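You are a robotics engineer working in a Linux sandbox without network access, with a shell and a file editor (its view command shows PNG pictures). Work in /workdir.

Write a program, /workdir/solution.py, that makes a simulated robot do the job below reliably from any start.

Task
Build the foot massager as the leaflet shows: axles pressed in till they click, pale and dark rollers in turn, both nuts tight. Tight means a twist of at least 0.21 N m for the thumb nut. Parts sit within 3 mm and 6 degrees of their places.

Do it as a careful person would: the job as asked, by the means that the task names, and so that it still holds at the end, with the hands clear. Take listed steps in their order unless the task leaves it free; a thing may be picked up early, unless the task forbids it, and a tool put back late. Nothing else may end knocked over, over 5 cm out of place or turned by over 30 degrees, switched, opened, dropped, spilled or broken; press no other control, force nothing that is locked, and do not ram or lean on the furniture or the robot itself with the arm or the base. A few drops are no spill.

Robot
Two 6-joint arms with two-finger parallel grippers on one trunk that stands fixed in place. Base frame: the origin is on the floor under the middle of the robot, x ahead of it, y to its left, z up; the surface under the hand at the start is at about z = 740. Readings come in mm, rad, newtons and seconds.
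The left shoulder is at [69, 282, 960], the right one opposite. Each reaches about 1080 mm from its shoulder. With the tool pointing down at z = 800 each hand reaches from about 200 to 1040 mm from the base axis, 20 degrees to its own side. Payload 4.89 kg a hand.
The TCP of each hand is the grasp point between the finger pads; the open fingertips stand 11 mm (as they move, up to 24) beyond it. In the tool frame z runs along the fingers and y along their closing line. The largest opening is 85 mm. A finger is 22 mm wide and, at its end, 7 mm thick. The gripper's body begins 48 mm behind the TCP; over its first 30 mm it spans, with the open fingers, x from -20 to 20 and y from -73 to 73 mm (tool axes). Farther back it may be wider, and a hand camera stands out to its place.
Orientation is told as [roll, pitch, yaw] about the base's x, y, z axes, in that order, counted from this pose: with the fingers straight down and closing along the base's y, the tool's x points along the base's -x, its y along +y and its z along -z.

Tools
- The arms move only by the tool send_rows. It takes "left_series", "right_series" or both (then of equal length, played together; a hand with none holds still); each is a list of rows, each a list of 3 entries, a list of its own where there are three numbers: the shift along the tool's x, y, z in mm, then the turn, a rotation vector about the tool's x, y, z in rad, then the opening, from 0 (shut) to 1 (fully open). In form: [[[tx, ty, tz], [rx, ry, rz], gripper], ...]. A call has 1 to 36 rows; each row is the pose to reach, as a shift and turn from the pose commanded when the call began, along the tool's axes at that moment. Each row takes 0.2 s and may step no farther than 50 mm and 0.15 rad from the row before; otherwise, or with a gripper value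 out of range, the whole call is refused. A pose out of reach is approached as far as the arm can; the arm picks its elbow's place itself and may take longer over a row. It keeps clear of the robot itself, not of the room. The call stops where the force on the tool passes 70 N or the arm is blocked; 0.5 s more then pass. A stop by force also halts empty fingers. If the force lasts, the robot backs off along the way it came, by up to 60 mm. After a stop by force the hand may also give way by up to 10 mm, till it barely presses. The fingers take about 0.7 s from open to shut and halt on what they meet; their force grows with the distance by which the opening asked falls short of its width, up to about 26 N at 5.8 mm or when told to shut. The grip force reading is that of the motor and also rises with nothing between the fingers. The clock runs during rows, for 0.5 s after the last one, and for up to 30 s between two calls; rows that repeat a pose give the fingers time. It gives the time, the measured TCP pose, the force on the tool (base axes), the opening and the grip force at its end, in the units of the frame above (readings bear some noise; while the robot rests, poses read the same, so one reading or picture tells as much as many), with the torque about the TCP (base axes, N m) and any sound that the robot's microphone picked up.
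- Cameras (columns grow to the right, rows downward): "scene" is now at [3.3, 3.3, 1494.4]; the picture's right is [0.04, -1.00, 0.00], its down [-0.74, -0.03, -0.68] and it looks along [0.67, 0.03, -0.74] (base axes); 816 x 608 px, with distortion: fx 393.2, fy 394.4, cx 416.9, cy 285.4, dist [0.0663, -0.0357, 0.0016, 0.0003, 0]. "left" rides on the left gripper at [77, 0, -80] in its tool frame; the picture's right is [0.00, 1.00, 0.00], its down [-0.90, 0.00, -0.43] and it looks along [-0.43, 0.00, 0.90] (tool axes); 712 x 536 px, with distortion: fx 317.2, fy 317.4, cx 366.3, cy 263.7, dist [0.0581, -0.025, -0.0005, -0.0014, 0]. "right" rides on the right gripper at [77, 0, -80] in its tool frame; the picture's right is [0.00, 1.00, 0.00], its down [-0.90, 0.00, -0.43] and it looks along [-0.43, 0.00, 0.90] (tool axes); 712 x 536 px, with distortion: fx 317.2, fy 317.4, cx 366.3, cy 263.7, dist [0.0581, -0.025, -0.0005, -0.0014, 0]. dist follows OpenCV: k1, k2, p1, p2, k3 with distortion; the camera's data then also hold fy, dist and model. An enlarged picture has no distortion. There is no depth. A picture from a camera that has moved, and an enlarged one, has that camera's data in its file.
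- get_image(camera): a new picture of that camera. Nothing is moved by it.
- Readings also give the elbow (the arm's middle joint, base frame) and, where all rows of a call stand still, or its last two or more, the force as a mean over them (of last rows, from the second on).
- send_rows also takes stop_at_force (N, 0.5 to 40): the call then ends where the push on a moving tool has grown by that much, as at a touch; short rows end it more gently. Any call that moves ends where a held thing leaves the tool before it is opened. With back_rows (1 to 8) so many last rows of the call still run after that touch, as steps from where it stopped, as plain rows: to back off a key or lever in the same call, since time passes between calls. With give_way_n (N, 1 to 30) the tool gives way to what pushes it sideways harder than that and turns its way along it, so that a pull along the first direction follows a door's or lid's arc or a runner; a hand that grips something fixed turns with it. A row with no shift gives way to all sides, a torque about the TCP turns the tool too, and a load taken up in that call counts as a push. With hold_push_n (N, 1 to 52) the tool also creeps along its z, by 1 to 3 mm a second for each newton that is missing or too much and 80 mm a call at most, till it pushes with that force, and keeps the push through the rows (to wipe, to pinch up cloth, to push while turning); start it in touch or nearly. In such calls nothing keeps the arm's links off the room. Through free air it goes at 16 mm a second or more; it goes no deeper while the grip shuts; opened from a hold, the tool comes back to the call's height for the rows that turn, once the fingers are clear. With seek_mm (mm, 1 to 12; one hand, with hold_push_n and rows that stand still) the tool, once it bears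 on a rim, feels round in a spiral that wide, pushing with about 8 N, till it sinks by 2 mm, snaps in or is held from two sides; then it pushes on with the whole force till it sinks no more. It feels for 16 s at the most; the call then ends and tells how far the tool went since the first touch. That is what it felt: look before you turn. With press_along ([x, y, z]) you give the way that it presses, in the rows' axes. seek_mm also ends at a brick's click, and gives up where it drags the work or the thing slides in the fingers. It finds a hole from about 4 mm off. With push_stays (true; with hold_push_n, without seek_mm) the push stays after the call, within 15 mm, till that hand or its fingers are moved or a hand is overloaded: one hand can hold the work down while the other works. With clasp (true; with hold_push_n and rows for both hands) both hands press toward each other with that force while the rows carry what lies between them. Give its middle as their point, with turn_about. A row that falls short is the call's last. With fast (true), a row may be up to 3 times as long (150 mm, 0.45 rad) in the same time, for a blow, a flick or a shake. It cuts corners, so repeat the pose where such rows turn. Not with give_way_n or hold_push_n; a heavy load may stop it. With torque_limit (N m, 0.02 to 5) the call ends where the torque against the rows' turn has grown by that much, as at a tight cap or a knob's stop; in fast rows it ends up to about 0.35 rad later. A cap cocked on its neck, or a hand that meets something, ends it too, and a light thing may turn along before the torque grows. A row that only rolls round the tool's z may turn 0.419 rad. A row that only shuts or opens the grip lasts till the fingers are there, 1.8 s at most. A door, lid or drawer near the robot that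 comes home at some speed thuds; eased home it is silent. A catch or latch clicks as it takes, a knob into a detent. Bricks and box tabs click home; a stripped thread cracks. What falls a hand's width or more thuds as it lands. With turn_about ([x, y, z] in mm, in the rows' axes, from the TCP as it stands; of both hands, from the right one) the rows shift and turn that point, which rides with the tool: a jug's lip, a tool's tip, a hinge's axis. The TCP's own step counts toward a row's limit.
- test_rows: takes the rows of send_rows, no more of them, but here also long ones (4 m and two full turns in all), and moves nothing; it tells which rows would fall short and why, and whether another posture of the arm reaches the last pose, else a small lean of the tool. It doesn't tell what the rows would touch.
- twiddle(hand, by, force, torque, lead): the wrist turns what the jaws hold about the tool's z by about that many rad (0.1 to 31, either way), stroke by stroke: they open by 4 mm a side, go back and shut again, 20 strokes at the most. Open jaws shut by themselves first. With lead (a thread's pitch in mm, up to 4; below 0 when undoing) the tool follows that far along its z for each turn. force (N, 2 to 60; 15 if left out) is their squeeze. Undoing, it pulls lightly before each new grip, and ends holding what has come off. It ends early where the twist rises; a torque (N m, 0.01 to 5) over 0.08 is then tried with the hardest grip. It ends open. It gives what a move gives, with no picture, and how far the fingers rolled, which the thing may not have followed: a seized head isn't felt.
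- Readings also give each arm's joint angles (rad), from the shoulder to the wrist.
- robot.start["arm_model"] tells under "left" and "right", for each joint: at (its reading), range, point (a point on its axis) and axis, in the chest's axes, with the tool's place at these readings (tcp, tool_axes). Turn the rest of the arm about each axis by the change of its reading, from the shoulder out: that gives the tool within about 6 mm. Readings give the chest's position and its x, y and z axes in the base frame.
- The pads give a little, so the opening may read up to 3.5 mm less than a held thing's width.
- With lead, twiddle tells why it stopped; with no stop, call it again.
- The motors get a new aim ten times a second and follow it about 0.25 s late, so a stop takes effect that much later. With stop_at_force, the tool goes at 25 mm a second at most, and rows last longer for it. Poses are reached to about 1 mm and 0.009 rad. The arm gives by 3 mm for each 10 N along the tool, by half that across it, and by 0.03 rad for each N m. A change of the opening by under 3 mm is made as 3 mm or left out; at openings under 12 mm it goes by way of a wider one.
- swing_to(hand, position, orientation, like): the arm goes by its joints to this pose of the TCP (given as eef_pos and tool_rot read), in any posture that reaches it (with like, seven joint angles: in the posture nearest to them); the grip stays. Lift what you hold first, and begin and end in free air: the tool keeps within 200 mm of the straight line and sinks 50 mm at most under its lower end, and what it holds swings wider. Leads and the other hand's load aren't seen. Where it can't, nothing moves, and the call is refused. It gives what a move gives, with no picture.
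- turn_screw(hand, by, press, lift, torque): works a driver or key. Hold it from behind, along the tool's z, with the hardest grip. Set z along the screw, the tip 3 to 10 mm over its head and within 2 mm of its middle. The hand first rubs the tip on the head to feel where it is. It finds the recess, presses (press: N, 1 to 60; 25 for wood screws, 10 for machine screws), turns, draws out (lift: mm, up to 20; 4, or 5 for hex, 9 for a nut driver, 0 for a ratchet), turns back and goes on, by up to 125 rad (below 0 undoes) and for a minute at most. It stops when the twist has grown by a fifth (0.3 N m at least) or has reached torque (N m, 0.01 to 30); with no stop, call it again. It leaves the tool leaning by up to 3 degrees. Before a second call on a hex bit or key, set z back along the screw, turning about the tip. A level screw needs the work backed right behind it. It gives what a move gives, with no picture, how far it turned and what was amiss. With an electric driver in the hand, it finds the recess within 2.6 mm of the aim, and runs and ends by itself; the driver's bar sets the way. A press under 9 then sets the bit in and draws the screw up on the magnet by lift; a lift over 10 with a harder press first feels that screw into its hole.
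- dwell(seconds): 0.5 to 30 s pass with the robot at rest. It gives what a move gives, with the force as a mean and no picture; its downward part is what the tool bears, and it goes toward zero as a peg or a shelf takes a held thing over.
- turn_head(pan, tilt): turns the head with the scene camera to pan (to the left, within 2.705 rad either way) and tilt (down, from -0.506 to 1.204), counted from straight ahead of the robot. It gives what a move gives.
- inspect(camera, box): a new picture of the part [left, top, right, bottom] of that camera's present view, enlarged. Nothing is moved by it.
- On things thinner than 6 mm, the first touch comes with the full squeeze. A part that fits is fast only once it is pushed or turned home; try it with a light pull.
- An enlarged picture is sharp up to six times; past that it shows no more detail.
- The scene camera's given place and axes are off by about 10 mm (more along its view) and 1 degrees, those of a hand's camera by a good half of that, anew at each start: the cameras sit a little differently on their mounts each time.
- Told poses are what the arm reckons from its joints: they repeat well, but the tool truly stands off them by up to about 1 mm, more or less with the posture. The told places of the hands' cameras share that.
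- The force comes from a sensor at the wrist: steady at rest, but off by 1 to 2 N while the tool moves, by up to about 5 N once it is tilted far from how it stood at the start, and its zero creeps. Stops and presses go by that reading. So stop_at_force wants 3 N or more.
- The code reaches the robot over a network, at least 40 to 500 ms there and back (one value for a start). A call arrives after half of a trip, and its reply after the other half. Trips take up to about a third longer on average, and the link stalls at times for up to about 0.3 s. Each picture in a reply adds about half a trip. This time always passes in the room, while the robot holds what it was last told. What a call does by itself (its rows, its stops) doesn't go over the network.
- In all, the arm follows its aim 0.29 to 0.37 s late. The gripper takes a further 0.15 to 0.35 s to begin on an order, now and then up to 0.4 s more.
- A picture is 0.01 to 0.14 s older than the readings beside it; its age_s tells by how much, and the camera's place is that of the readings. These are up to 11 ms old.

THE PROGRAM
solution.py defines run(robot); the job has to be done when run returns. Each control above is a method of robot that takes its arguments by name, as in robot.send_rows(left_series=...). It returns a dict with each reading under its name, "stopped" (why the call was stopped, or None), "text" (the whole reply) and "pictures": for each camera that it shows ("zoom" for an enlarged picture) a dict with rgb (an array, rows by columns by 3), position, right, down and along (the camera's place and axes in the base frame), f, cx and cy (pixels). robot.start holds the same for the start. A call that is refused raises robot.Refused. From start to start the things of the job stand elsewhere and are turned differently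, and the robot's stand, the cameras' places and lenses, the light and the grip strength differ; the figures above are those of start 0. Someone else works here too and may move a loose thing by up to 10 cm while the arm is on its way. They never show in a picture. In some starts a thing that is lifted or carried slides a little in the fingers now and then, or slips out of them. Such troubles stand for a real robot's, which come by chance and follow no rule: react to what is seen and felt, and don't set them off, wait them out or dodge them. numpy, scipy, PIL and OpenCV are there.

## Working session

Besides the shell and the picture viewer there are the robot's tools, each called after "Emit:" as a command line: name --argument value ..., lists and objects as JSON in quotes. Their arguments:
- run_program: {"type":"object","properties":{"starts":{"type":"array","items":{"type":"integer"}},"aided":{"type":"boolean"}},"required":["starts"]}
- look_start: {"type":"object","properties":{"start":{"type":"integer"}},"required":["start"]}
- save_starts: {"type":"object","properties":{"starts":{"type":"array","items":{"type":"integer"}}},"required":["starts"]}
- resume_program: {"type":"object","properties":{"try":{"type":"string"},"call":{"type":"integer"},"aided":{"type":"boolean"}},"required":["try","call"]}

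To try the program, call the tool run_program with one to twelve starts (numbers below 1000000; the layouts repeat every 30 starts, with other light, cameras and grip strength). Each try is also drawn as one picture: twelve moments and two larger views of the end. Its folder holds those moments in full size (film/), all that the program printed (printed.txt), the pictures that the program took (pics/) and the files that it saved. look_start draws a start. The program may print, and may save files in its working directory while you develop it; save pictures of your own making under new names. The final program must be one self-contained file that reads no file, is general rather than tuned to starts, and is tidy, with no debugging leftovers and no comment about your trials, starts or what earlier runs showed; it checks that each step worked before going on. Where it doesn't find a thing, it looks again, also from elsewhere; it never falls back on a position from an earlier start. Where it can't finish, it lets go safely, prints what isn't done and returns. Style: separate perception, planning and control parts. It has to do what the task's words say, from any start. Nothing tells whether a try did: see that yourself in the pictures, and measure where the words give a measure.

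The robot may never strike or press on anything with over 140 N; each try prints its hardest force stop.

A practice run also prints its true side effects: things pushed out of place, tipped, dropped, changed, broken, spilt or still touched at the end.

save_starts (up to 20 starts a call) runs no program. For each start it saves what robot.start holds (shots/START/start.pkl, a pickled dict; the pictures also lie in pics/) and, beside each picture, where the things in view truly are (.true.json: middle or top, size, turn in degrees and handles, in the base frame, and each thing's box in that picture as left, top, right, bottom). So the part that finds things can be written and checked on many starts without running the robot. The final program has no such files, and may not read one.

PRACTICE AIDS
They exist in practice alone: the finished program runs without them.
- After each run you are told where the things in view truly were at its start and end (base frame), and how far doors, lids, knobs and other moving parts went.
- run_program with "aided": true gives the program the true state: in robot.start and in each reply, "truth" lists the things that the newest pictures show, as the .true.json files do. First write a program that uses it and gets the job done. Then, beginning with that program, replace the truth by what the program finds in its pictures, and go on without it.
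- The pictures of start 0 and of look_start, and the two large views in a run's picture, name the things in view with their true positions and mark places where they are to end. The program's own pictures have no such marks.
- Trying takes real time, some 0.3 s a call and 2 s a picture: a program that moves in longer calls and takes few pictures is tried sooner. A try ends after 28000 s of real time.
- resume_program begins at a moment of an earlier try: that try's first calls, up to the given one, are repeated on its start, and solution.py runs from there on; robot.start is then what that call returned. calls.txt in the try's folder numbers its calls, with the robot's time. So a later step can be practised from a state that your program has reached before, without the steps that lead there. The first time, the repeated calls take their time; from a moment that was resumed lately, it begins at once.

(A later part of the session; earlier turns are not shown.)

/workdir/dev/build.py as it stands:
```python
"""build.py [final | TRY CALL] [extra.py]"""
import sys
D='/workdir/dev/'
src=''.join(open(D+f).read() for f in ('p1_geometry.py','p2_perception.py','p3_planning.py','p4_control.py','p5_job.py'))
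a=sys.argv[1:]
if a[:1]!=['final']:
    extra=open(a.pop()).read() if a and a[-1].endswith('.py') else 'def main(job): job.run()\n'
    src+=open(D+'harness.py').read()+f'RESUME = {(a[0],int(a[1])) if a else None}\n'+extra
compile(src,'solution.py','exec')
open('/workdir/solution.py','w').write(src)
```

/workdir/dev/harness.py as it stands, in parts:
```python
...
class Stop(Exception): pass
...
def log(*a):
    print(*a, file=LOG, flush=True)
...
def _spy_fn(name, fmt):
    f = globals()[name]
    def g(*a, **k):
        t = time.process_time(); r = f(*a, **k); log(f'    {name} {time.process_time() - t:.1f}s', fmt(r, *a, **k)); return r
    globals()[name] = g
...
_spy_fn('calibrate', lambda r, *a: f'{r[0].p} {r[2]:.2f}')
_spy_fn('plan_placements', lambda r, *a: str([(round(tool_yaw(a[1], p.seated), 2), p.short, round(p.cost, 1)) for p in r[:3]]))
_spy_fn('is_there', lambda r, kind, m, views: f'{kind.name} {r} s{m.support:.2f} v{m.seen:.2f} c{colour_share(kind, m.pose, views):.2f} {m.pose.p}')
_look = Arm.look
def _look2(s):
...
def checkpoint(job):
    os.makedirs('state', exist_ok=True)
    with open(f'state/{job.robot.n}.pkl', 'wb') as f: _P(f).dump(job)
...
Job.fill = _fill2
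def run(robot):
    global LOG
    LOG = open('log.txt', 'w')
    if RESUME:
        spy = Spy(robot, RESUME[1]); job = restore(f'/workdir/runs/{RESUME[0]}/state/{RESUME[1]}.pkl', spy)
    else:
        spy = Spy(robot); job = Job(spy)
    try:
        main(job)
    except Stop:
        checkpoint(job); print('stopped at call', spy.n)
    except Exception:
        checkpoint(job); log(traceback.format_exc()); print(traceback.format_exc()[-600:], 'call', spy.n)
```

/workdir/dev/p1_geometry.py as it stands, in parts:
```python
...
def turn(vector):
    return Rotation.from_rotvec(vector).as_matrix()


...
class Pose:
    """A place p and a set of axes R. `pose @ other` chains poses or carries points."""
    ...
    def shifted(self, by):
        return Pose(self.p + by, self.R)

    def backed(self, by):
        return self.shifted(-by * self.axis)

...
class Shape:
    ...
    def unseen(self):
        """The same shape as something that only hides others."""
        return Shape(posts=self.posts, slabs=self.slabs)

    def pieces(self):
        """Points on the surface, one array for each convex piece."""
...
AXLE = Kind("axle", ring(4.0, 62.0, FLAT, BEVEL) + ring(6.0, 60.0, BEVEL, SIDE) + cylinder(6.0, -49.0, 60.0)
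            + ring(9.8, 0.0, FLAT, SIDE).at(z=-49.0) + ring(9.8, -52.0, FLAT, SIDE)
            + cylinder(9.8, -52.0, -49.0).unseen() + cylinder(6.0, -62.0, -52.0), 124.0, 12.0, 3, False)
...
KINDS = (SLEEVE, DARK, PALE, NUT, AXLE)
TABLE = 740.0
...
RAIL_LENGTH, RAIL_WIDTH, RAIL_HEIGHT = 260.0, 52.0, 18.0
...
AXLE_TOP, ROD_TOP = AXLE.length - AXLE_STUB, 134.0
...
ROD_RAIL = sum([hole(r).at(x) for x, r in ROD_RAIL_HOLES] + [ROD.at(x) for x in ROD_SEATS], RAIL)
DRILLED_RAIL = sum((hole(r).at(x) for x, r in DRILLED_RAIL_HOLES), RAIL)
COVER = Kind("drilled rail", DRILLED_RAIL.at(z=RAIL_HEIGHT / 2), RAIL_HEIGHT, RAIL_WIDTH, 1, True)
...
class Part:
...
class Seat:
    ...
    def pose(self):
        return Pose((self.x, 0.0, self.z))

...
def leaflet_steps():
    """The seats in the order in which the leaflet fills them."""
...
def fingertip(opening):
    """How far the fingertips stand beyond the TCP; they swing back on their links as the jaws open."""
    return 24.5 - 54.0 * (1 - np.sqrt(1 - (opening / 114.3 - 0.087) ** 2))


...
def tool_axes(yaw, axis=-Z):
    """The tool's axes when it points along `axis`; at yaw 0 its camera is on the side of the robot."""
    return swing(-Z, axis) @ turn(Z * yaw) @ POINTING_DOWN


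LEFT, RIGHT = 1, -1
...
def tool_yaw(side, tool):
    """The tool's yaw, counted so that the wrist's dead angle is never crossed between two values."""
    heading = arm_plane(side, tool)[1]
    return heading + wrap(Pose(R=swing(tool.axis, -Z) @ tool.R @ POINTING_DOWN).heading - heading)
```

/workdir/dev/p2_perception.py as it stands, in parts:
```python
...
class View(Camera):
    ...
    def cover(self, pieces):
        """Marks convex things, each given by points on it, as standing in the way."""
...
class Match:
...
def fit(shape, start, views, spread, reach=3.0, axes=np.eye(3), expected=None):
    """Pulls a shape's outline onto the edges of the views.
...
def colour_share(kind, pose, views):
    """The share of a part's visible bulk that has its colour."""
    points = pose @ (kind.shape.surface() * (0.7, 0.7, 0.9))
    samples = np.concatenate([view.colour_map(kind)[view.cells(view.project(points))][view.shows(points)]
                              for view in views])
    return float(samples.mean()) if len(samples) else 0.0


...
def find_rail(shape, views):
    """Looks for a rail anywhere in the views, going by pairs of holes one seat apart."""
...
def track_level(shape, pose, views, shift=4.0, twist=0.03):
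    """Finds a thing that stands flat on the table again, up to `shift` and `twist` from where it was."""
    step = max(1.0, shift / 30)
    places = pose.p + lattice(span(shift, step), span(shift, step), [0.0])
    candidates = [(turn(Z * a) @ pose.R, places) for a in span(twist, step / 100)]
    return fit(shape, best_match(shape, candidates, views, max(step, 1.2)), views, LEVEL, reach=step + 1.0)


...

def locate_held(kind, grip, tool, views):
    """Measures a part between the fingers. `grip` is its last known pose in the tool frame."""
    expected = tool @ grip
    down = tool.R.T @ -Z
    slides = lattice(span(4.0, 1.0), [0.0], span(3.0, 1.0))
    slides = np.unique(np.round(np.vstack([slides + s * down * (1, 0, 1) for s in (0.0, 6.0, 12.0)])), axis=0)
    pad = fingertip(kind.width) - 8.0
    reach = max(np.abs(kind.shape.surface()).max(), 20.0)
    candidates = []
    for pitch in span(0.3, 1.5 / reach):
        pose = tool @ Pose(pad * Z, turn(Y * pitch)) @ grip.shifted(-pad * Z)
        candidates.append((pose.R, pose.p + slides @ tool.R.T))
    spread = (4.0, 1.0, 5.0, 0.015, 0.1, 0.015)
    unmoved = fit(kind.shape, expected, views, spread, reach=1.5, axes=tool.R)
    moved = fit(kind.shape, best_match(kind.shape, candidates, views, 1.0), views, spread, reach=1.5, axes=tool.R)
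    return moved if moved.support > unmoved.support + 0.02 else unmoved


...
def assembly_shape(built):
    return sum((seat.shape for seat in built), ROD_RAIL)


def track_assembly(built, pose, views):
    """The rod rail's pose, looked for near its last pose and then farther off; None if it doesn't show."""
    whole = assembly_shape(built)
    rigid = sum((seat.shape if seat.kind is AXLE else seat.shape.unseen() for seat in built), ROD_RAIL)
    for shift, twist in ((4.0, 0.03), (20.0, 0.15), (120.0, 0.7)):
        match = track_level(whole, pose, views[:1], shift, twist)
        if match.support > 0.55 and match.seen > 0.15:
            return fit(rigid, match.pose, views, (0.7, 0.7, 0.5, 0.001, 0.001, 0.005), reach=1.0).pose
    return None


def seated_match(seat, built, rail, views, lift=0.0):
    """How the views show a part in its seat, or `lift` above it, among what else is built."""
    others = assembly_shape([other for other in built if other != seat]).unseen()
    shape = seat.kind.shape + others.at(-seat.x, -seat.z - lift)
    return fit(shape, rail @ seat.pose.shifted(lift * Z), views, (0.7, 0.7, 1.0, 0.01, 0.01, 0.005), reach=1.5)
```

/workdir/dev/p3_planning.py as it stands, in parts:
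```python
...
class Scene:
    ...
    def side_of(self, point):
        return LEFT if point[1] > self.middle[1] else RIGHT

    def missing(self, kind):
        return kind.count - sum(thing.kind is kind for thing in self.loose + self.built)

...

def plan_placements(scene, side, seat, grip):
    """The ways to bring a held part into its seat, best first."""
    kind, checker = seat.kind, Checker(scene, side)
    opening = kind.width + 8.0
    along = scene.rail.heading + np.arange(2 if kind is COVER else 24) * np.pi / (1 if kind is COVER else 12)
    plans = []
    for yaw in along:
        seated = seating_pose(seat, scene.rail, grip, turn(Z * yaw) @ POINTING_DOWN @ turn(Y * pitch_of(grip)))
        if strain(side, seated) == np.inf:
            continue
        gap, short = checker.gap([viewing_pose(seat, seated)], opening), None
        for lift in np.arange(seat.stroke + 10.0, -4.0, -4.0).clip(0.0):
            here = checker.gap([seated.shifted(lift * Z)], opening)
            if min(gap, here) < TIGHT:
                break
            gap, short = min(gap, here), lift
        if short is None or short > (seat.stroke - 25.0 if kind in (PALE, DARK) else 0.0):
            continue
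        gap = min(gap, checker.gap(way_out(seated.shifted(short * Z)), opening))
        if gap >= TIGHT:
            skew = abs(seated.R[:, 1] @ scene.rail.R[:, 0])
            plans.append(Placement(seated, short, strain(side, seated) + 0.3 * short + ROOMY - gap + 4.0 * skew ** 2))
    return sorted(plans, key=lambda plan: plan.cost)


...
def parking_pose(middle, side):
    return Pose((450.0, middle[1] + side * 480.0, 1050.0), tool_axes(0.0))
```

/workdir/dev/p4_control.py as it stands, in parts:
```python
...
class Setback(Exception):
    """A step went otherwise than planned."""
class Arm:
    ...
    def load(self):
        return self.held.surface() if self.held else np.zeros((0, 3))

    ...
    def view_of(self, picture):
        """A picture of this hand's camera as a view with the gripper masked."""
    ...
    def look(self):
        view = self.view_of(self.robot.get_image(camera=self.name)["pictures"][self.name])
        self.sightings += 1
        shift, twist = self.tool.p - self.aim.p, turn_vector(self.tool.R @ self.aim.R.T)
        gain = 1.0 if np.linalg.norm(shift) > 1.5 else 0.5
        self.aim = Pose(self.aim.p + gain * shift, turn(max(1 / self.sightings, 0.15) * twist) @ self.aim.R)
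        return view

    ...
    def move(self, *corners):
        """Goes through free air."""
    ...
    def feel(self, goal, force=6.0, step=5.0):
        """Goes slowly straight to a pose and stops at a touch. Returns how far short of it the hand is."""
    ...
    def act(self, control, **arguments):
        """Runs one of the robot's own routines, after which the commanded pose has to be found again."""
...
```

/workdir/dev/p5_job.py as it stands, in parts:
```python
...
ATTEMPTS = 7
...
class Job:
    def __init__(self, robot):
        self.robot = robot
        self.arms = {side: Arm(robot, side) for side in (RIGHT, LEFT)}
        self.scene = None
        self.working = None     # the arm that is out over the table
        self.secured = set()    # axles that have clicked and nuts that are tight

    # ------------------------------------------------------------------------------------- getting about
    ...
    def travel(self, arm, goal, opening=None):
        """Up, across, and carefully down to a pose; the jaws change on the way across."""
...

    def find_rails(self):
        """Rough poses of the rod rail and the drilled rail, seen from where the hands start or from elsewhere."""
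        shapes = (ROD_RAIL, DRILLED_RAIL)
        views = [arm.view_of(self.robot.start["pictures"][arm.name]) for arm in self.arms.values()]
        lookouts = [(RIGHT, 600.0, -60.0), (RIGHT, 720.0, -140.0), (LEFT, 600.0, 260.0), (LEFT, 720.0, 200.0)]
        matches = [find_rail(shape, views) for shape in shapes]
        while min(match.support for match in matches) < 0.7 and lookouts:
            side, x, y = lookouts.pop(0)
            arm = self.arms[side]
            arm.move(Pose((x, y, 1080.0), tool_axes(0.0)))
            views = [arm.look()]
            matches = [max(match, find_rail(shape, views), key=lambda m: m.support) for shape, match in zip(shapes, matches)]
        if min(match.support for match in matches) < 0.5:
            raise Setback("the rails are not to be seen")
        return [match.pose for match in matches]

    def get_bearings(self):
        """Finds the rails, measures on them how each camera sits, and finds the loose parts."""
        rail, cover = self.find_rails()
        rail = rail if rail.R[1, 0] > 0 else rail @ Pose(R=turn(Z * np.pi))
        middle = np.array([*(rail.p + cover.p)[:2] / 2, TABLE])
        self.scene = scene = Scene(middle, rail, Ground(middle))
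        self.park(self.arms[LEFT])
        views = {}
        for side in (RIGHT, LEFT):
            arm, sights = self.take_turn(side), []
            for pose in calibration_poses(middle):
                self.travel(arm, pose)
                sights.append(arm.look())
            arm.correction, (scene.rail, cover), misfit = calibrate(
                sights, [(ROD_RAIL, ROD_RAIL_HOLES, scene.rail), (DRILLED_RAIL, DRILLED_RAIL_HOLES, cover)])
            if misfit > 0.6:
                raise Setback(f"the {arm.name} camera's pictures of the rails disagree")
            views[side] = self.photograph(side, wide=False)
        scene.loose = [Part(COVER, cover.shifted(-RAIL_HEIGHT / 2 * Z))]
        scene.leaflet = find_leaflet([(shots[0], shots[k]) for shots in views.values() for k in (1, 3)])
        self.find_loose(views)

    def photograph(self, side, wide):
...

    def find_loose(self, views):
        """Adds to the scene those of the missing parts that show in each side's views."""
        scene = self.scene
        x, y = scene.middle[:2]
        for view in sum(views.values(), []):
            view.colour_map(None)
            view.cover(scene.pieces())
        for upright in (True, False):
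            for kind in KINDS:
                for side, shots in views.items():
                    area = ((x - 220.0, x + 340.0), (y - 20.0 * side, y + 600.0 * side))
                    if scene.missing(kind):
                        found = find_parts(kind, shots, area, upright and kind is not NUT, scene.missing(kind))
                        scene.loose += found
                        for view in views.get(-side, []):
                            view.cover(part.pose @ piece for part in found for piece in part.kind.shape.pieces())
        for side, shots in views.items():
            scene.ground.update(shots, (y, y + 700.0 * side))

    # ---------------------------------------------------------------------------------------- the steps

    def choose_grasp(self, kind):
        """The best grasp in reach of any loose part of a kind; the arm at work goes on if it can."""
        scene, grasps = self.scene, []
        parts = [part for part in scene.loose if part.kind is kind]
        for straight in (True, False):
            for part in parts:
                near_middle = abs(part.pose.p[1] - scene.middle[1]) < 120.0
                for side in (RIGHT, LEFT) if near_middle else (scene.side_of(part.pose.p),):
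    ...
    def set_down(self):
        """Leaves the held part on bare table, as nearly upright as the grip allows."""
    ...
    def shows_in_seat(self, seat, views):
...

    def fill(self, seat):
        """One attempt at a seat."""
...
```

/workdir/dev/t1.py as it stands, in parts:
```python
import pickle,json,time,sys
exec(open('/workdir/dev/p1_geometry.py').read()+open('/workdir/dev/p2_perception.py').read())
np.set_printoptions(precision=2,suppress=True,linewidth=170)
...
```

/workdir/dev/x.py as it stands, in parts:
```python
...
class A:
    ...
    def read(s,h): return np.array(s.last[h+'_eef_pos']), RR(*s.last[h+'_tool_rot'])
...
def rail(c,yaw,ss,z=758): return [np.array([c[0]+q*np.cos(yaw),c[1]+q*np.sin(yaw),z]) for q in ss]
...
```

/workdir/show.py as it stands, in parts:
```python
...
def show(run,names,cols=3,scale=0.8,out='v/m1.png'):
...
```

```bash
cd /workdir; python3 - <<'E'
import json
print(json.dumps(json.load(open('shots/0/pics/000_scene.true.json')))[:2500])
E
ls shots; cat runs/011_start0/printed.txt | tail -20
```

```text
{"time_s": 0.0, "things": [{"name": "rod rail", "centre": [659.0, 13.0, 816.0], "size": [260.0, 52.0, 152.0], "yaw": -91.0, "tilt": 0, "foot_top_z": [740.0, 892.0], "box": [371, 256, 477, 312]}, {"name": "pale roller", "centre": [548.0, 428.0, 760.0], "size": [42.0, 40.0, 24.0], "yaw": -105.0, "tilt": 0, "foot_top_z": [748.0, 772.0], "box": [231, 320, 253, 340]}, {"name": "dark roller", "centre": [612.0, -199.0, 760.0], "size": [42.0, 40.0, 24.0], "yaw": -84.0, "tilt": 0, "foot_top_z": [748.0, 772.0], "box": [504, 305, 523, 324]}, {"name": "pale roller", "centre": [538.0, -180.0, 760.0], "size": [42.0, 40.0, 24.0], "yaw": -146.0, "tilt": 0, "foot_top_z": [748.0, 772.0], "box": [499, 330, 519, 350]}, {"name": "dark roller",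 "centre": [655.0, 407.0, 760.0], "size": [42.0, 40.0, 24.0], "yaw": 12.0, "tilt": 0, "foot_top_z": [748.0, 772.0], "box": [255, 286, 275, 304]}, {"name": "pale roller", "centre": [565.0, 325.0, 760.0], "size": [42.0, 40.0, 24.0], "yaw": -94.0, "tilt": 0, "foot_top_z": [748.0, 772.0], "box": [278, 315, 299, 334]}, {"name": "dark roller", "centre": [620.0, -278.0, 760.0], "size": [42.0, 40.0, 24.0], "yaw": -84.0, "tilt": 0, "foot_top_z": [748.0, 772.0], "box": [537, 303, 557, 321]}, {"name": "pale roller", "centre": [542.0, -286.0, 760.0], "size": [42.0, 40.0, 24.0], "yaw": -84.0, "tilt": 0, "foot_top_z": [748.0, 772.0], "box": [546, 329, 568, 350]}, {"name": "dark roller", "centre": [666.0, 330.0, 760.0], "size": [42.0, 40.0, 24.0], "yaw": -99.0, "tilt": 0, "foot_top_z": [748.0, 772.0], "box": [288, 284, 307, 301]}, {"name": "pale roller", "centre": [560.0, 245.0, 760.0], "size": [42.0, 40.0, 24.0], "yaw": -94.0, "tilt": 0, "foot_top_z": [748.0, 772.0], "box": [313, 318, 333, 337]}, {"name": "dark roller", "centre": [628.0, -358.0, 760.0], "size": [42.0, 40.0, 24.0], "yaw": -84.0, "tilt": 0, "foot_top_z": [748.0, 772.0], "box": [570, 301, 591, 320]}, {"name": "pale roller", "centre": [550.0, -366.0, 760.0], "size": [42.0, 40.0, 24.0], "yaw": -84.0, "tilt": 0, "foot_top_z": [748.0, 772.0], "box": [581, 328, 604, 349]}, {"name": "dark roller", "centre": [634.0, 256.0, 760.0], "size": [42.0, 40.0, 24.0], "yaw": 5.0, "tilt": 0, "foot_top_z": [748.0, 772.0], "box": [315, 294, 334, 312]}, {"name": "spacer sleeve", "centre": [690.0, -176.0, 799.0], "size": [18.0, 17.0, 102.0], "yaw": -84.0, "tilt": 0, "foot_top_z": [748.0, 850.0], "box": [495, 261, 510, 295]}, {"name": "spacer sleeve", "centre": [696.0, -236.0, 799.0], "size": [18.0, 17.0, 102.0
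0
1
10
11
2
3
4
5
6
7
8
9
built: job.fill(seat)
                                    ~~~~~~~~^^^^^^
  File "solution.py", line 1643, in _fill2
    log(f'== {seat} (call {s.robot.n}, t {s.robot.t})'); checkpoint(s); return _fill(s, seat)
                                                                               ~~~~~^^^^^^^^^
  File "solution.py", line 1571, in fill
    self.pick(self.choose_grasp(seat.kind))
    ~~~~~~~~~^^^^^^^^^^^^^^^^^^^^^^^^^^^^^^
  File "solution.py", line 1457, in pick
    raise Setback(f"the {kind.name} is no longer where it was")
<run_path>.Setback: the dark roller is no longer where it was
 call 115
```

```bash
cd /workdir; python3 - <<'E'
import re
p='dev/p5_job.py'; s=open(p).read()

s=s.replace('''        self.working = None     # the arm that is out over the table
''','''        self.working = None     # the arm that is out over the table
        self.first_views = [arm.view_of(robot.start["pictures"][arm.name]) for arm in self.arms.values()]
''')
old=s[s.index("    def find_rails(self):"):s.index("    def get_bearings(self):")]
new='''    def find_rails(self):
        """Rough poses of the rod rail and the drilled rail, seen from where the hands start or from elsewhere."""
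        shapes = (ROD_RAIL, DRILLED_RAIL)
        views, self.first_views = self.first_views, []
        matches = [find_rail(shape, views) for shape in shapes]
        for side, x, y in ((RIGHT, 600.0, -60.0), (RIGHT, 720.0, -140.0), (LEFT, 600.0, 120.0), (LEFT, 720.0, 200.0)):
            if min(match.support for match in matches) > 0.7:
                break
            other = self.arms[-side]
            other.move(other.aim.shifted(max(0.0, 1050.0 - other.aim.p[2]) * Z), parking_pose(np.zeros(3), -side))
            self.working = arm = self.arms[side]
            arm.move(Pose((x, y, 1080.0), tool_axes(0.0)))
            views = [arm.look()]
            matches = [max(match, find_rail(shape, views), key=lambda m: m.support)
                       for shape, match in zip(shapes, matches)]
        if min(match.support for match in matches) < 0.5:
            raise Setback("the rails are not to be seen")
        return [match.pose for match in matches]

'''
s=s.replace(old,new)

s=s.replace('''            view.cover(scene.pieces())
        for upright in (True, False):''','''            view.cover(scene.pieces())
        if scene.missing(COVER):
            match = find_rail(DRILLED_RAIL, sum(views.values(), []))
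            if match.support > 0.6:
                scene.loose.append(Part(COVER, match.pose.shifted(-RAIL_HEIGHT / 2 * Z)))
                for view in sum(views.values(), []):
                    view.cover(scene.pieces())
        for upright in (True, False):''')

s=s.replace('''    # ---------------------------------------------------------------------------------------- the steps
''','''    def take_stock(self, seat):
        """Looks the table over anew, ever more widely, until every part is accounted for."""
        scene, first = self.scene, self.working.side
        for side, wide in ((first, False), (-first, False), (-first, True), (first, True)):
            views = self.photograph(side, wide)
            if self.shows_in_seat(seat, views[:1]) and seat not in scene.built:
                scene.built.append(seat)
            scene.loose = [part for part in scene.loose if part.kind is not COVER and scene.side_of(part.pose.p) != side]
            self.find_loose({side: views})
            if not any(scene.missing(kind) for kind in (*KINDS, COVER)):
                return

    # ---------------------------------------------------------------------------------------- the steps
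''')

s+='''
    def press_home(self, seat):
        """Presses on an axle that hasn't clicked with the shut fingertips."""
        arm, scene = self.working, self.scene
        top = Pose(scene.rail @ (seat.x, 0.0, AXLE_TOP), tool_axes(scene.rail.heading + np.pi)).backed(fingertip(0.0))
        self.travel(arm, top.backed(25.0), 0.0)
        arm.sounds = ""
        arm.feel(top.backed(-20.0), force=40.0, step=2.0)
        arm.move(top.backed(25.0))
        if "snap" not in arm.sounds:
            raise Setback(f"the {seat} doesn't click")
        self.secured.add(seat)

    def complete(self, seat):
        if seat not in self.scene.built:
            self.fill(seat)
        if seat.kind is AXLE and seat not in self.secured:
            self.press_home(seat)

    def recover(self, seat):
        """Frees the hand and finds out how things stand now."""
        if self.working.held:
            self.set_down()
        self.take_stock(seat)

    def keep_trying(self, step, remedy=None):
        for attempt in range(ATTEMPTS):
            try:
                if attempt and remedy:
                    remedy()
                return step()
            except (Setback, self.robot.Refused) as setback:
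                print(f"Setback: {setback}.")
        raise Setback("too many setbacks")

    def run(self):
        if self.scene is None:
            self.keep_trying(self.get_bearings)
        for seat in leaflet_steps():
            self.keep_trying(lambda: self.complete(seat), lambda: self.recover(seat))
'''
open(p,'w').write(s)

p='dev/p2_perception.py'; s=open(p).read()
old=s[s.index("def track_assembly("):s.index("def seated_match(")]
new='''def track_assembly(built, pose, views):
    """The rod rail's pose, looked for near its last pose and then farther off; None if it doesn't show."""
    whole = assembly_shape(built)
    rigid = sum((seat.shape if seat.kind is AXLE else seat.shape.unseen() for seat in built), ROD_RAIL)
    start, best = Pose([*pose.p[:2], TABLE + RAIL_HEIGHT], turn(Z * pose.heading)), Match(pose, 0.0, 0.0)
    for shift, twist in ((4.0, 0.03), (20.0, 0.15), (120.0, 0.7)):
        match = track_level(whole, start, views[:1], shift, twist)
        if match.seen > 0.15 and match.support > best.support + 0.03:
            best = match
        if best.support > 0.75:
            break
    if best.support < 0.55:
        return None
    return fit(rigid, best.pose, views, (0.7, 0.7, 0.5, 0.001, 0.001, 0.005), reach=1.0).pose


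'''
s=s.replace(old,new); open(p,'w').write(s)

p='dev/harness.py'; s=open(p).read()
s=s.replace("_spy_fn('is_there', lambda r, kind, m, views: f'{kind.name} {r} s{m.support:.2f} v{m.seen:.2f} c{colour_share(kind, m.pose, views):.2f} {m.pose.p}')\n",
"""_spy_fn('seated_match', lambda m, seat, built, rail, views: f'{seat} s{m.support:.2f} v{m.seen:.2f} c{colour_share(seat.kind, m.pose, views):.2f} d{m.pose.p - (rail @ seat.pose).p}')
_spy_fn('track_level', lambda m, shape, pose, views, shift, twist: f'{shift} s{m.support:.2f} v{m.seen:.2f}')
_spy_fn('find_rail', lambda m, shape, views: f's{m.support:.2f} v{m.seen:.2f} {m.pose.p}')
""")
s=s.replace("str([(round(tool_yaw(a[1], p.seated), 2), p.short, round(p.cost, 1)) for p in r[:3]])","' '.join(f'({tool_yaw(a[1], p.seated):.2f} {p.short:.0f} {p.cost:.1f})' for p in r[:3])")
s=s.replace('''def run(robot):''','''_recover = Job.recover
def _recover2(s, seat):
    log(f'== recover {seat} (call {s.robot.n}, t {s.robot.t})'); checkpoint(s); return _recover(s, seat)
Job.recover = _recover2
def run(robot):''')
open(p,'w').write(s)
E
python3 dev/build.py 011_start0 110
```

```text
(no output)
```

Emit:
resume_program --try "011_start0" --call 110

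```text
start 0: the program ran to its end; ended at 807 s after 291 calls; force stops 0; side effects: fm nut1 is still touched; picture: runs/012_start0/film.png
truly, at the start (base frame, mm): rod rail middle [659.0, 13.0, 816.0], turned -91.0 degrees; pale roller middle [548.0, 428.0, 760.0], turned -105.0 degrees; dark roller middle [612.0, -199.0, 760.0], turned -84.0 degrees; pale roller middle [538.0, -180.0, 760.0], turned -146.0 degrees; dark roller middle [655.0, 407.0, 760.0], turned 12.0 degrees; pale roller middle [565.0, 325.0, 760.0], turned -94.0 degrees; dark roller middle [620.0, -278.0, 760.0], turned -84.0 degrees; pale roller middle [542.0, -286.0, 760.0], turned -84.0 degrees; dark roller middle [666.0, 330.0, 760.0], turned -99.0 degrees; pale roller middle [560.0, 245.0, 760.0], turned -94.0 degrees; dark roller middle [628.0, -358.0, 760.0], turned -84.0 degrees; pale roller middle [550.0, -366.0, 760.0], turned -84.0 degrees; dark roller middle [634.0, 256.0, 760.0], turned 5.0 degrees; spacer sleeve middle [690.0, -176.0, 799.0], turned -84.0 degrees; spacer sleeve middle [696.0, -236.0, 799.0], turned -84.0 degrees; drilled rail middle [554.0, 30.0, 749.0], turned -82.0 degrees
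truly, at the end (base frame, mm): rod rail middle [661.0, 14.0, 816.0], turned -91.0 degrees; pale roller middle [660.0, 14.0, 797.0], turned 150.0 degrees; dark roller middle [661.0, 14.0, 821.0], turned 2.0 degrees; pale roller middle [661.0, -38.0, 821.0], turned -70.0 degrees; dark roller middle [661.0, 66.0, 797.0], turned -91.0 degrees; pale roller middle [661.0, 66.0, 773.0], turned 157.0 degrees; dark roller middle [660.0, -38.0, 845.0], turned 2.0 degrees; pale roller middle [661.0, 66.0, 821.0], turned 0.0 degrees; dark roller middle [660.0, -39.0, 797.0], turned 172.0 degrees; pale roller middle [660.0, -39.0, 773.0], turned -156.0 degrees; dark roller middle [662.0, 66.0, 845.0], turned 18.0 degrees; pale roller middle [661.0, 14.0, 845.0], turned 14.0 degrees; dark roller middle [661.0, 13.0, 773.0], turned -77.0 degrees; spacer sleeve middle [659.0, -94.0, 809.0], turned 22.0 degrees; spacer sleeve middle [662.0, 122.0, 809.0], turned -4.0 degrees; drilled rail middle [661.0, 14.0, 869.0], turned -90.0 degrees
Setback: the dark roller is no longer where it was.
stopped at call 401
```

View /workdir/runs/012_start0/film.png

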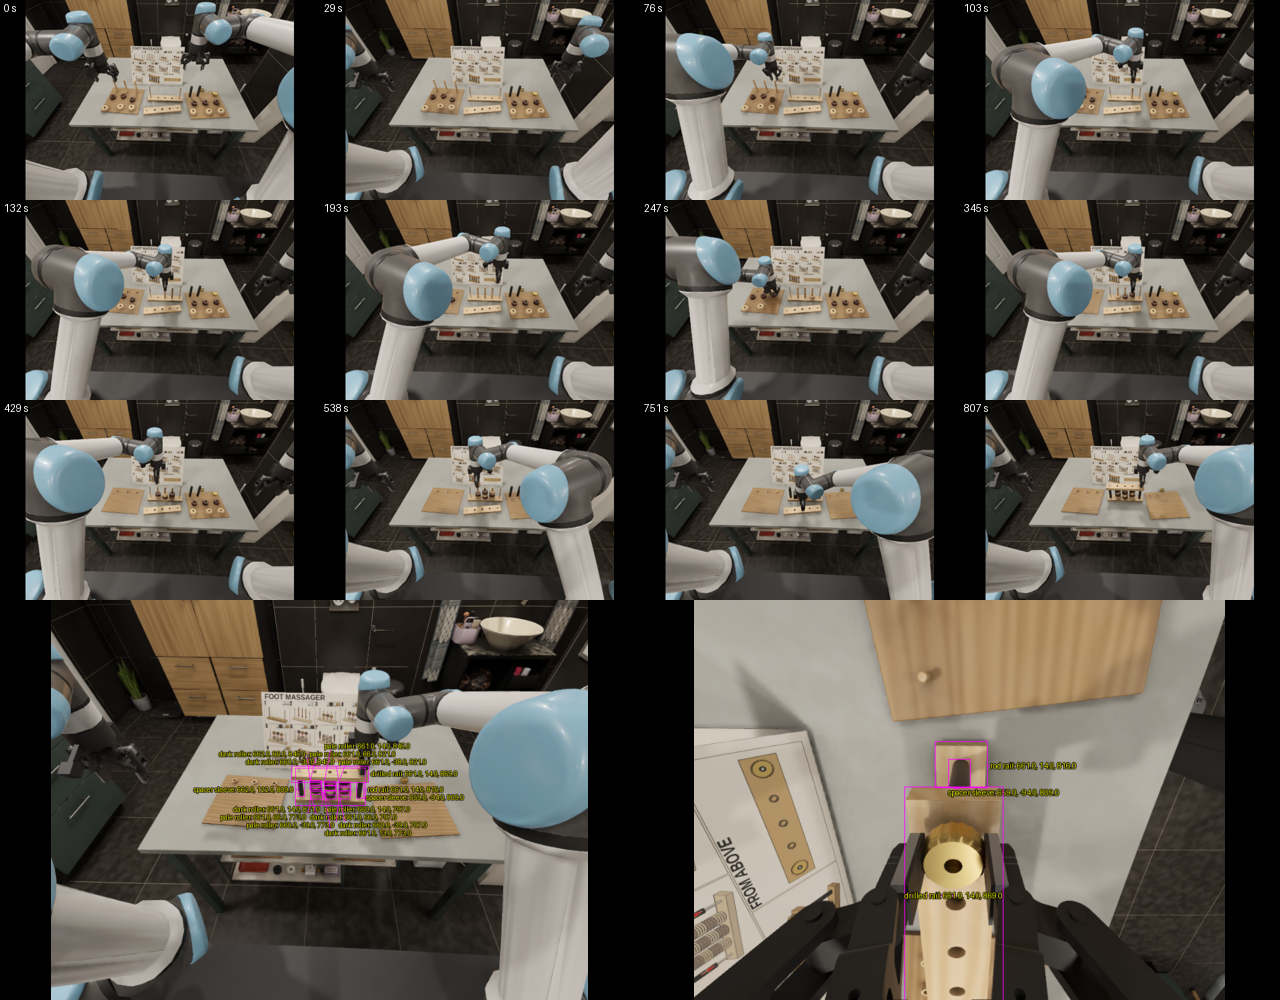

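```bash
cd /workdir; grep -E "==|seated_match|track_level|SETBACK|plan_place|locate_held|find_" runs/012_start0/log.txt | cut -c1-150 | awk '{printf "%s%s", ($1=="=="?"\n":" | "), $0}' | sed 's/    //g; s/track_level/TL/g; s/locate_held/LH/g; s/plan_placements/PP/g; s/seated_match/SM/g' | cut -c1-520; echo; tail -22 runs/012_start0/log.txt | cut -c1-200
```

```text
== middle dark roller of layer 1 (call 110, t 0) | !! SETBACK the dark roller is no longer where it was
== recover middle dark roller of layer 1 (call 115, t 216.0) | TL 0.4s 4.0 s0.84 v1.00 | SM 0.0s middle dark roller of layer 1 s0.29 v1.00 c0.00 d[-0.9   0.3  -0.74] | find_rail 1.7s s0.99 v1.00 [552.98  29.98 757.48] | find_parts 1.3s dark roller up=True want 3: [([683.0, 256.0, 759.0], 0), ([665.0, 330.0, 759.0], 0), ([654.0, 407.0, 759.0], 0)] | find_parts 0.5s pale roller up=True want 2: [([565.0, 325.0, 760.0], 0), ([547.0, 428.0, 759.0], 0)]
== middle dark roller of layer 1 (call 124, t 226.9) | PP 0.6s (-1.58 37 16.7) (-1.32 37 16.8) (-1.84 37 17.2) | LH 0.1s s0.88 v0.89 d[ 0.03 -0.25 -0.38] r[-3.23 -3.58 -0.01] grip [ 0.03 -0.25 16.45] | TL 0.3s 4.0 s0.76 v0.70 | TL 0.4s 4.0 s0.78 v0.85 | SM 0.0s middle dark roller of layer 1 s0.70 v1.00 c0.55 d[ 0.13 -0.28  0.99]
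== left pale roller of layer 1 (call 141, t 262.8) | PP 0.6s (-1.58 37 16.7) (-1.32 37 16.8) (-1.84 37 17.2) | LH 0.2s s0.90 v0.79 d[ 0.28 -0.29 -0.03] r[-1.08 -2.98 -0.  ] grip [ 0.28 -0.29 16.81] | TL 0.3s 4.0 s0.80 v0.54 | TL 0.4s 4.0 s0.79 v0.84 | SM 0.0s left pale roller of layer 1 s0.66 v1.00 c0.37 d[-0.38 -0.26  0.4 ]
== right dark roller of layer 2 (call 159, t 297.9) | PP 0.4s (-1.58 13 9.4) (-1.32 13 9.6) (-1.84 13 9.9) | LH 0.1s s0.86 v0.87 d[ 0.11 -0.26 -0.29] r[ 8.4   0.64 -0.01] grip [ 0.11 -0.26 16.54] | TL 0.4s 4.0 s0.75 v0.65 | PP 0.4s (-1.58 13 9.8) (-1.32 13 9.9) (-1.84 13 10.3) | LH 0.2s s0.87 v0.87 d[-0.06 -0.04 -0.07] r[ 1.64  0.87 -0.  ] grip [ 0.05 -0.3  16.47] | TL 0.4s 4.0 s0.74 v0.66 | TL 1.1s 20.0 s0.74 v0.66 | TL 2.7s 120.0 s0.74 v0.66 | TL 0.4s 4.0 s0.70 v0.78 | TL 1.0s 20.0 s0.70 v0.78 | TL 2.4s 120.0 s0.
== middle pale roller of layer 2 (call 185, t 345.4) | PP 0.5s (-1.58 13 9.5) (-1.32 13 9.6) (-1.84 13 10.0) | LH 0.2s s0.92 v0.82 d[ 0.37 -0.28 -0.26] r[-0.16  1.93 -0.  ] grip [ 0.37 -0.28 16.58] | TL 0.4s 4.0 s0.77 v0.73 | TL 0.4s 4.0 s0.68 v0.88 | TL 0.9s 20.0 s0.68 v0.88 | TL 2.4s 120.0 s0.68 v0.88 | SM 0.0s middle pale roller of layer 2 s0.77 v1.00 c0.57 d[-0.39 -0.15  0.6 ]
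== left dark roller of layer 2 (call 203, t 384.9) | PP 0.5s (-1.58 13 9.5) (-1.32 13 9.6) (-1.84 13 10.0) | LH 0.1s s0.86 v0.85 d[ 0.19 -0.29 -0.25] r[ 1.58  2.76 -0.01] grip [ 0.19 -0.29 16.58] | TL 0.4s 4.0 s0.77 v0.59 | TL 0.4s 4.0 s0.66 v0.88 | TL 0.9s 20.0 s0.66 v0.88 | TL 2.1s 120.0 s0.45 v0.85 | SM 0.0s left dark roller of layer 2 s0.65 v1.00 c0.69 d[-0.05  0.62  1.15]
== right pale roller of layer 3 (call 221, t 422.8) | PP 0.5s (1.56 0 2.7) (1.30 0 2.8) (1.82 0 3.1) | LH 0.2s s0.90 v0.84 d[-0.37  0.77  0.17] r[-2.4  -1.72 -0.  ] grip [-0.37  0.77 17.  ] | TL 0.4s 4.0 s0.70 v0.61 | TL 1.0s 20.0 s0.70 v0.61 | TL 2.3s 120.0 s0.70 v0.61 | TL 0.4s 4.0 s0.65 v0.89 | TL 1.1s 20.0 s0.65 v0.89 | TL 2.2s 120.0 s0.65 v0.89 | SM 0.0s right pale roller of layer 3 s0.70 v1.00 c0.39 d[0.48 0.43 0.66]
== middle dark roller of layer 3 (call 240, t 464.9) | PP 0.6s (1.56 0 2.6) (1.30 0 2.7) (1.82 0 3.1) | LH 0.1s s0.94 v0.89 d[-0.67  0.81  0.25] r[ 3.07 -6.18  0.02] grip [-0.67  0.81 17.08] | TL 0.3s 4.0 s0.67 v0.75 | TL 0.7s 20.0 s0.67 v0.75 | TL 1.6s 120.0 s0.67 v0.75 | TL 0.3s 4.0 s0.61 v0.90 | TL 0.8s 20.0 s0.61 v0.90 | TL 2.0s 120.0 s0.60 v0.90 | SM 0.0s middle dark roller of layer 3 s0.66 v1.00 c0.76 d[0.15 0.3  1.5 ]
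== left pale roller of layer 3 (call 258, t 504.0) | PP 0.5s (1.56 0 2.6) (1.30 0 2.7) (1.82 0 3.0) | LH 0.2s s0.91 v0.83 d[-0.67  0.74 -0.23] r[-4.75 -2.29 -0.01] grip [-0.67  0.74 16.6 ] | TL 0.4s 4.0 s0.67 v0.62 | TL 1.1s 20.0 s0.67 v0.62 | TL 2.5s 120.0 s0.67 v0.62 | TL 0.4s 4.0 s0.62 v0.75 | TL 0.9s 20.0 s0.62 v0.75 | TL 1.9s 120.0 s0.62 v0.75 | SM 0.0s left pale roller of layer 3 s0.76 v1.00 c0.31 d[0.07 0.39 0.53]
== right dark roller of layer 4 (call 276, t 544.2) | PP 0.2s (1.56 0 2.7) (1.30 0 2.8) (1.82 0 3.1) | LH 0.1s s0.92 v0.89 d[-0.47  0.72  0.05] r[ 0.81  3.15 -0.  ] grip [-0.47  0.72 16.88] | TL 0.4s 4.0 s0.70 v0.58 | TL 0.9s 20.0 s0.70 v0.58 | TL 2.0s 120.0 s0.69 v0.58 | TL 0.5s 4.0 s0.59 v0.96 | TL 1.4s 20.0 s0.59 v0.96 | TL 2.9s 120.0 s0.59 v0.96 | SM 0.0s right dark roller of layer 4 s0.67 v1.00 c0.81 d[-0.4  -0.11  1.2 ]
== middle pale roller of layer 4 (call 294, t 582.2) | PP 0.2s (1.56 0 2.6) (1.30 0 2.7) (1.82 0 3.1) | LH 0.1s s0.89 v0.79 d[-0.64  0.61  0.19] r[-3.01  1.56  0.  ] grip [-0.64  0.61 17.02] | TL 0.4s 4.0 s0.67 v0.67 | TL 1.0s 20.0 s0.67 v0.67 | TL 1.8s 120.0 s0.67 v0.67 | TL 0.5s 4.0 s0.59 v0.93 | TL 1.4s 20.0 s0.59 v0.93 | TL 2.1s 120.0 s0.60 v0.93 | SM 0.0s middle pale roller of layer 4 s0.73 v1.00 c0.64 d[0.44 0.59 0.64]
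== left dark roller of layer 4 (call 312, t 622.3) | PP 0.3s (1.56 0 2.6) (1.30 0 2.7) (1.82 0 3.0) | LH 0.2s s0.95 v0.86 d[-0.46  0.56  0.4 ] r[-2.65 -1.33 -0.  ] grip [-0.46  0.56 17.23] | TL 0.3s 4.0 s0.70 v0.67 | TL 0.9s 20.0 s0.70 v0.67 | TL 1.7s 120.0 s0.70 v0.67 | TL 0.3s 4.0 s0.56 v0.84 | TL 0.8s 20.0 s0.56 v0.84 | TL 1.7s 120.0 s0.56 v0.84 | SM 0.0s left dark roller of layer 4 s0.66 v1.00 c0.79 d[-0.02  0.17  1.19]
== right sleeve (call 330, t 661.5) | PP 0.5s (1.56 0 1.3) (1.30 0 1.6) (-1.58 0 1.9) | LH 0.4s s0.87 v0.80 d[0.   0.31 0.56] r[ 2.39 15.49 -0.04] grip [ 0.0.31 49.92] | TL 0.2s 4.0 s0.77 v0.36 | LH 0.3s s0.93 v0.79 d[-0.47 -0.   -0.09] r[-1.79 -9.71  0.02] grip [-0.47  0.31 49.83] | TL 0.1s 4.0 s0.77 v0.38 | TL 0.4s 4.0 s0.63 v0.72 | TL 0.9s 20.0 s0.63 v0.72 | TL 1.8s 120.0 s0.64 v0.72 | SM 0.0s right sleeve s0.72 v1.00 c0.98 d[-0.05  0.62  0.1 ]
== left sleeve (call 351, t 698.7) | PP 0.5s (1.56 0 1.1) (1.30 0 1.4) (1.82 0 1.8) | LH 0.4s s0.98 v0.78 d[-0.47  0.26  0.24] r[ 1.29  1.4  -0.  ] grip [-0.47  0.26 49.61] | TL 0.2s 4.0 s0.73 v0.54 | TL 1.2s 20.0 s0.73 v0.54 | TL 2.5s 120.0 s0.72 v0.54 | TL 0.4s 4.0 s0.68 v0.45 | TL 1.0s 20.0 s0.68 v0.45 | TL 2.1s 120.0 s0.69 v0.45 | SM 0.0s left sleeve s0.75 v1.00 c0.95 d[ 0.01  0.3  -0.19]
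== drilled rail (call 369, t 737.4) | PP 0.0s (1.56 0 0.4) (-1.58 0 1.2) | LH 0.2s s0.97 v0.54 d[-0.27  0.27  0.62] r[1.36 1.86 5.31] grip [-0.27  0.27 16.33] | TL 0.6s 4.0 s0.65 v0.43 | TL 1.6s 20.0 s0.65 v0.43 | TL 3.1s 120.0 s0.65 v0.43 | TL 0.5s 4.0 s0.16 v0.99 | TL 1.4s 20.0 s0.16 v0.99 | TL 2.8s 120.0 s0.23 v0.53 | SM 0.0s drilled rail s0.95 v0.92 c0.96 d[0.7  0.7  0.59]
== right nut (call 386, t 775.3) | PP 0.2s (1.56 0 5.1) (1.30 0 5.2) (1.82 0 5.6) | LH 0.2s s0.94 v0.79 d[ 0.82  0.31 -0.6 ] r[-1.99 -5.16 -0.01] grip [ 0.82  0.31 17.38] | TL 0.5s 4.0 s0.83 v0.63

    track_level 1.4s 20.0 s0.16 v0.99
    track_level 2.8s 120.0 s0.23 v0.53
    track_assembly 4.7s None
    seated_match 0.0s drilled rail s0.95 v0.92 c0.96 d[0.7  0.7  0.59]
== right nut (call 386, t 775.3)
  #388 782.0 send r n2  [660.9, 13.7, 948.0] [0.002, -0.003, 1.569] F [0.4, -0.2, 0.4] M 0.0 w 59.6 0.1  
  #389 785.5 send r n14  [711.0, -363.9, 947.6] [0.003, -0.002, -0.156] F [-0.1, 0.6, 0.5] M 0.0 w 45.5 0.0  
  #390 791.6 send r n27 {'stop_at_force': 6.0} [710.4, -363.9, 820.4] [0.002, -0.002, -0.154] F [0.3, 0.0, 0.9] M 0.02 w 45.5 0.1  
  #391 look d[ 1.49  1.12 -1.04] r[-0.01 -1.1   9.42]
    confirm_part 0.1s nut [ 708.54 -364.44  758.29] t0 d[-0.08  0.25 -0.43] r[0. 0. 0.]
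  #392 793.1 send r n2  [709.1, -364.7, 806.0] [0.001, -0.002, -0.163] F [0.1, 0.1, 0.8] M 0.01 w 45.5 0.0  
  #393 795.1 send r n7 {'stop_at_force': 6.0} [709.6, -364.9, 775.5] [0.001, -0.002, -0.163] F [0.1, 0.1, 1.1] M 0.01 w 45.5 0.1  
  #394 796.4 send r n1  [709.6, -364.9, 775.7] [0.001, -0.002, -0.163] F [-0.1, -0.1, 1.2] M 0.02 w 31.4 26.3  
    plan_placements 0.2s (1.56 0 5.1) (1.30 0 5.2) (1.82 0 5.6)
  #396 801.9 send r n21  [658.7, -67.1, 952.6] [0.003, -0.004, 1.563] F [0.4, 0.0, -0.5] M 0.0 w 31.4 26.0  
  #397 803.0 send r n2 {'stop_at_force': 6.0} [659.1, -67.5, 948.3] [0.003, -0.004, 1.563] F [0.2, 0.1, -0.2] M 0.0 w 31.4 25.2  
  #398 look d[-0.46 -1.22  1.11] r[3.85 2.98 0.73]
    locate_held 0.2s s0.94 v0.79 d[ 0.82  0.31 -0.6 ] r[-1.99 -5.16 -0.01] grip [ 0.82  0.31 17.38]
    track_level 0.5s 4.0 s0.83 v0.63
    track_assembly 0.5s d[-0.12  0.19  0.74] r[-0.08  0.42  0.56] at [660.1   14.14 758.26]
  #400 805.1 send r n2  [659.8, -93.4, 927.0] [0.003, -0.004, 1.563] F [0.3, -0.2, -0.3] M -0.01 w 31.4 25.6  
  #401 807.4 send r n11 {'stop_at_force': 7.0} [659.4, -93.6, 913.0] [0.002, -0.004, 1.563] F [-0.8, 0.0, 2.1] M 0.01 w 31.4 25.8 stopped in row 8 (right hand): TOUCH 
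```

```bash
cd /workdir; tail -3 runs/012_start0/calls.txt | cut -c1-200; cat > dev/m2.py <<'E'
def screw(self, seat):
    arm = self.working
    for k in range(5):
        arm.act(self.robot.twiddle, hand=arm.name, by=31.0 if k else 12.0, force=15.0, torque=0.32, lead=1.25)
        log(arm.reply['text']); log({k: v for k, v in arm.reply.items() if 'left' not in k and k != 'text'})
        arm.look()
        if arm.reply['stopped']: break
    arm.held = None; arm.opening = 40.0
    arm.move(arm.aim.backed(45.0)); v = arm.look()
    log(track_assembly(self.scene.built, self.scene.rail, [v]))
    raise Stop()
Job.screw = screw
def main(job): job.run()
E
python3 dev/build.py 012_start0 386 dev/m2.py
```

```text
399 803.3 s inspect
400 805.1 s send_rows
401 807.4 s send_rows
```

Emit:
resume_program --try "012_start0" --call 386

```text
start 0: the program ran to its end; ended at 1272 s after 257 calls; force stops 0; side effects: fm nut1 on the floor; fm nut0 is still touched; picture: runs/013_start0/film.png
truly, at the start (base frame, mm): rod rail middle [659.0, 13.0, 816.0], turned -91.0 degrees; pale roller middle [548.0, 428.0, 760.0], turned -105.0 degrees; dark roller middle [612.0, -199.0, 760.0], turned -84.0 degrees; pale roller middle [538.0, -180.0, 760.0], turned -146.0 degrees; dark roller middle [655.0, 407.0, 760.0], turned 12.0 degrees; pale roller middle [565.0, 325.0, 760.0], turned -94.0 degrees; dark roller middle [620.0, -278.0, 760.0], turned -84.0 degrees; pale roller middle [542.0, -286.0, 760.0], turned -84.0 degrees; dark roller middle [666.0, 330.0, 760.0], turned -99.0 degrees; pale roller middle [560.0, 245.0, 760.0], turned -94.0 degrees; dark roller middle [628.0, -358.0, 760.0], turned -84.0 degrees; pale roller middle [550.0,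 -366.0, 760.0], turned -84.0 degrees; dark roller middle [634.0, 256.0, 760.0], turned 5.0 degrees; spacer sleeve middle [690.0, -176.0, 799.0], turned -84.0 degrees; spacer sleeve middle [696.0, -236.0, 799.0], turned -84.0 degrees; drilled rail middle [554.0, 30.0, 749.0], turned -82.0 degrees
truly, at the end (base frame, mm): rod rail middle [659.0, 12.0, 816.0], turned -91.0 degrees; pale roller middle [548.0, 428.0, 760.0], turned -105.0 degrees; dark roller middle [659.0, 12.0, 797.0], turned 1.0 degrees; pale roller middle [659.0, -40.0, 821.0], turned -62.0 degrees; dark roller middle [655.0, 407.0, 760.0], turned 12.0 degrees; pale roller middle [660.0, 64.0, 773.0], turned 156.0 degrees; dark roller middle [659.0, -40.0, 845.0], turned 1.0 degrees; pale roller middle [660.0, 64.0, 797.0], turned 1.0 degrees; dark roller middle [659.0, -40.0, 797.0], turned 173.0 degrees; pale roller middle [658.0, -40.0, 773.0], turned -156.0 degrees; dark roller middle [628.0, -358.0, 760.0], turned -84.0 degrees; pale roller middle [550.0, -366.0, 760.0], turned -84.0 degrees; dark roller middle [659.0, 12.0, 773.0], turned -74.0 degrees; spacer sleeve middle [690.0, -176.0, 799.0], turned -84.0 degrees; spacer sleeve middle [696.0, -236.0, 799.0], turned -84.0 degrees; drilled rail middle [554.0, 30.0, 749.0], turned -82.0 degrees
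Setback: the right hand was held up: out of reach.
Setback: the rod rail is not where it was.
Setback: the nut is not in the hand.
Setback: the left hand was held up: out of reach.
Setback: the rod rail is not where it was.
Setback: the rod rail is not where it was.
Setback: the rod rail is not where it was.
Traceback (most recent call last):
  File "solution.py", line 1726, in run
    main(job)
    ~~~~^^^^^
  File "solution.py", line 1744, in main
    def main(job): job.run()
                   ~~~~~~~^^
  File "solution.py", line 1646, in run
    self.keep_trying(lambda: self.complete(seat), lambda: self.recover(seat))
    ~~~~~~~~~~~~~~~~^^^^^^^^^^^^^^^^^^^^^^^^^^^^^^^^^^^^^^^^^^^^^^^^^^^^^^^^^
  File "solution.py", line 1640, in keep_trying
    raise Setback("too many setbacks")
<run_path>.Setback: too many setbacks
 call 643
```

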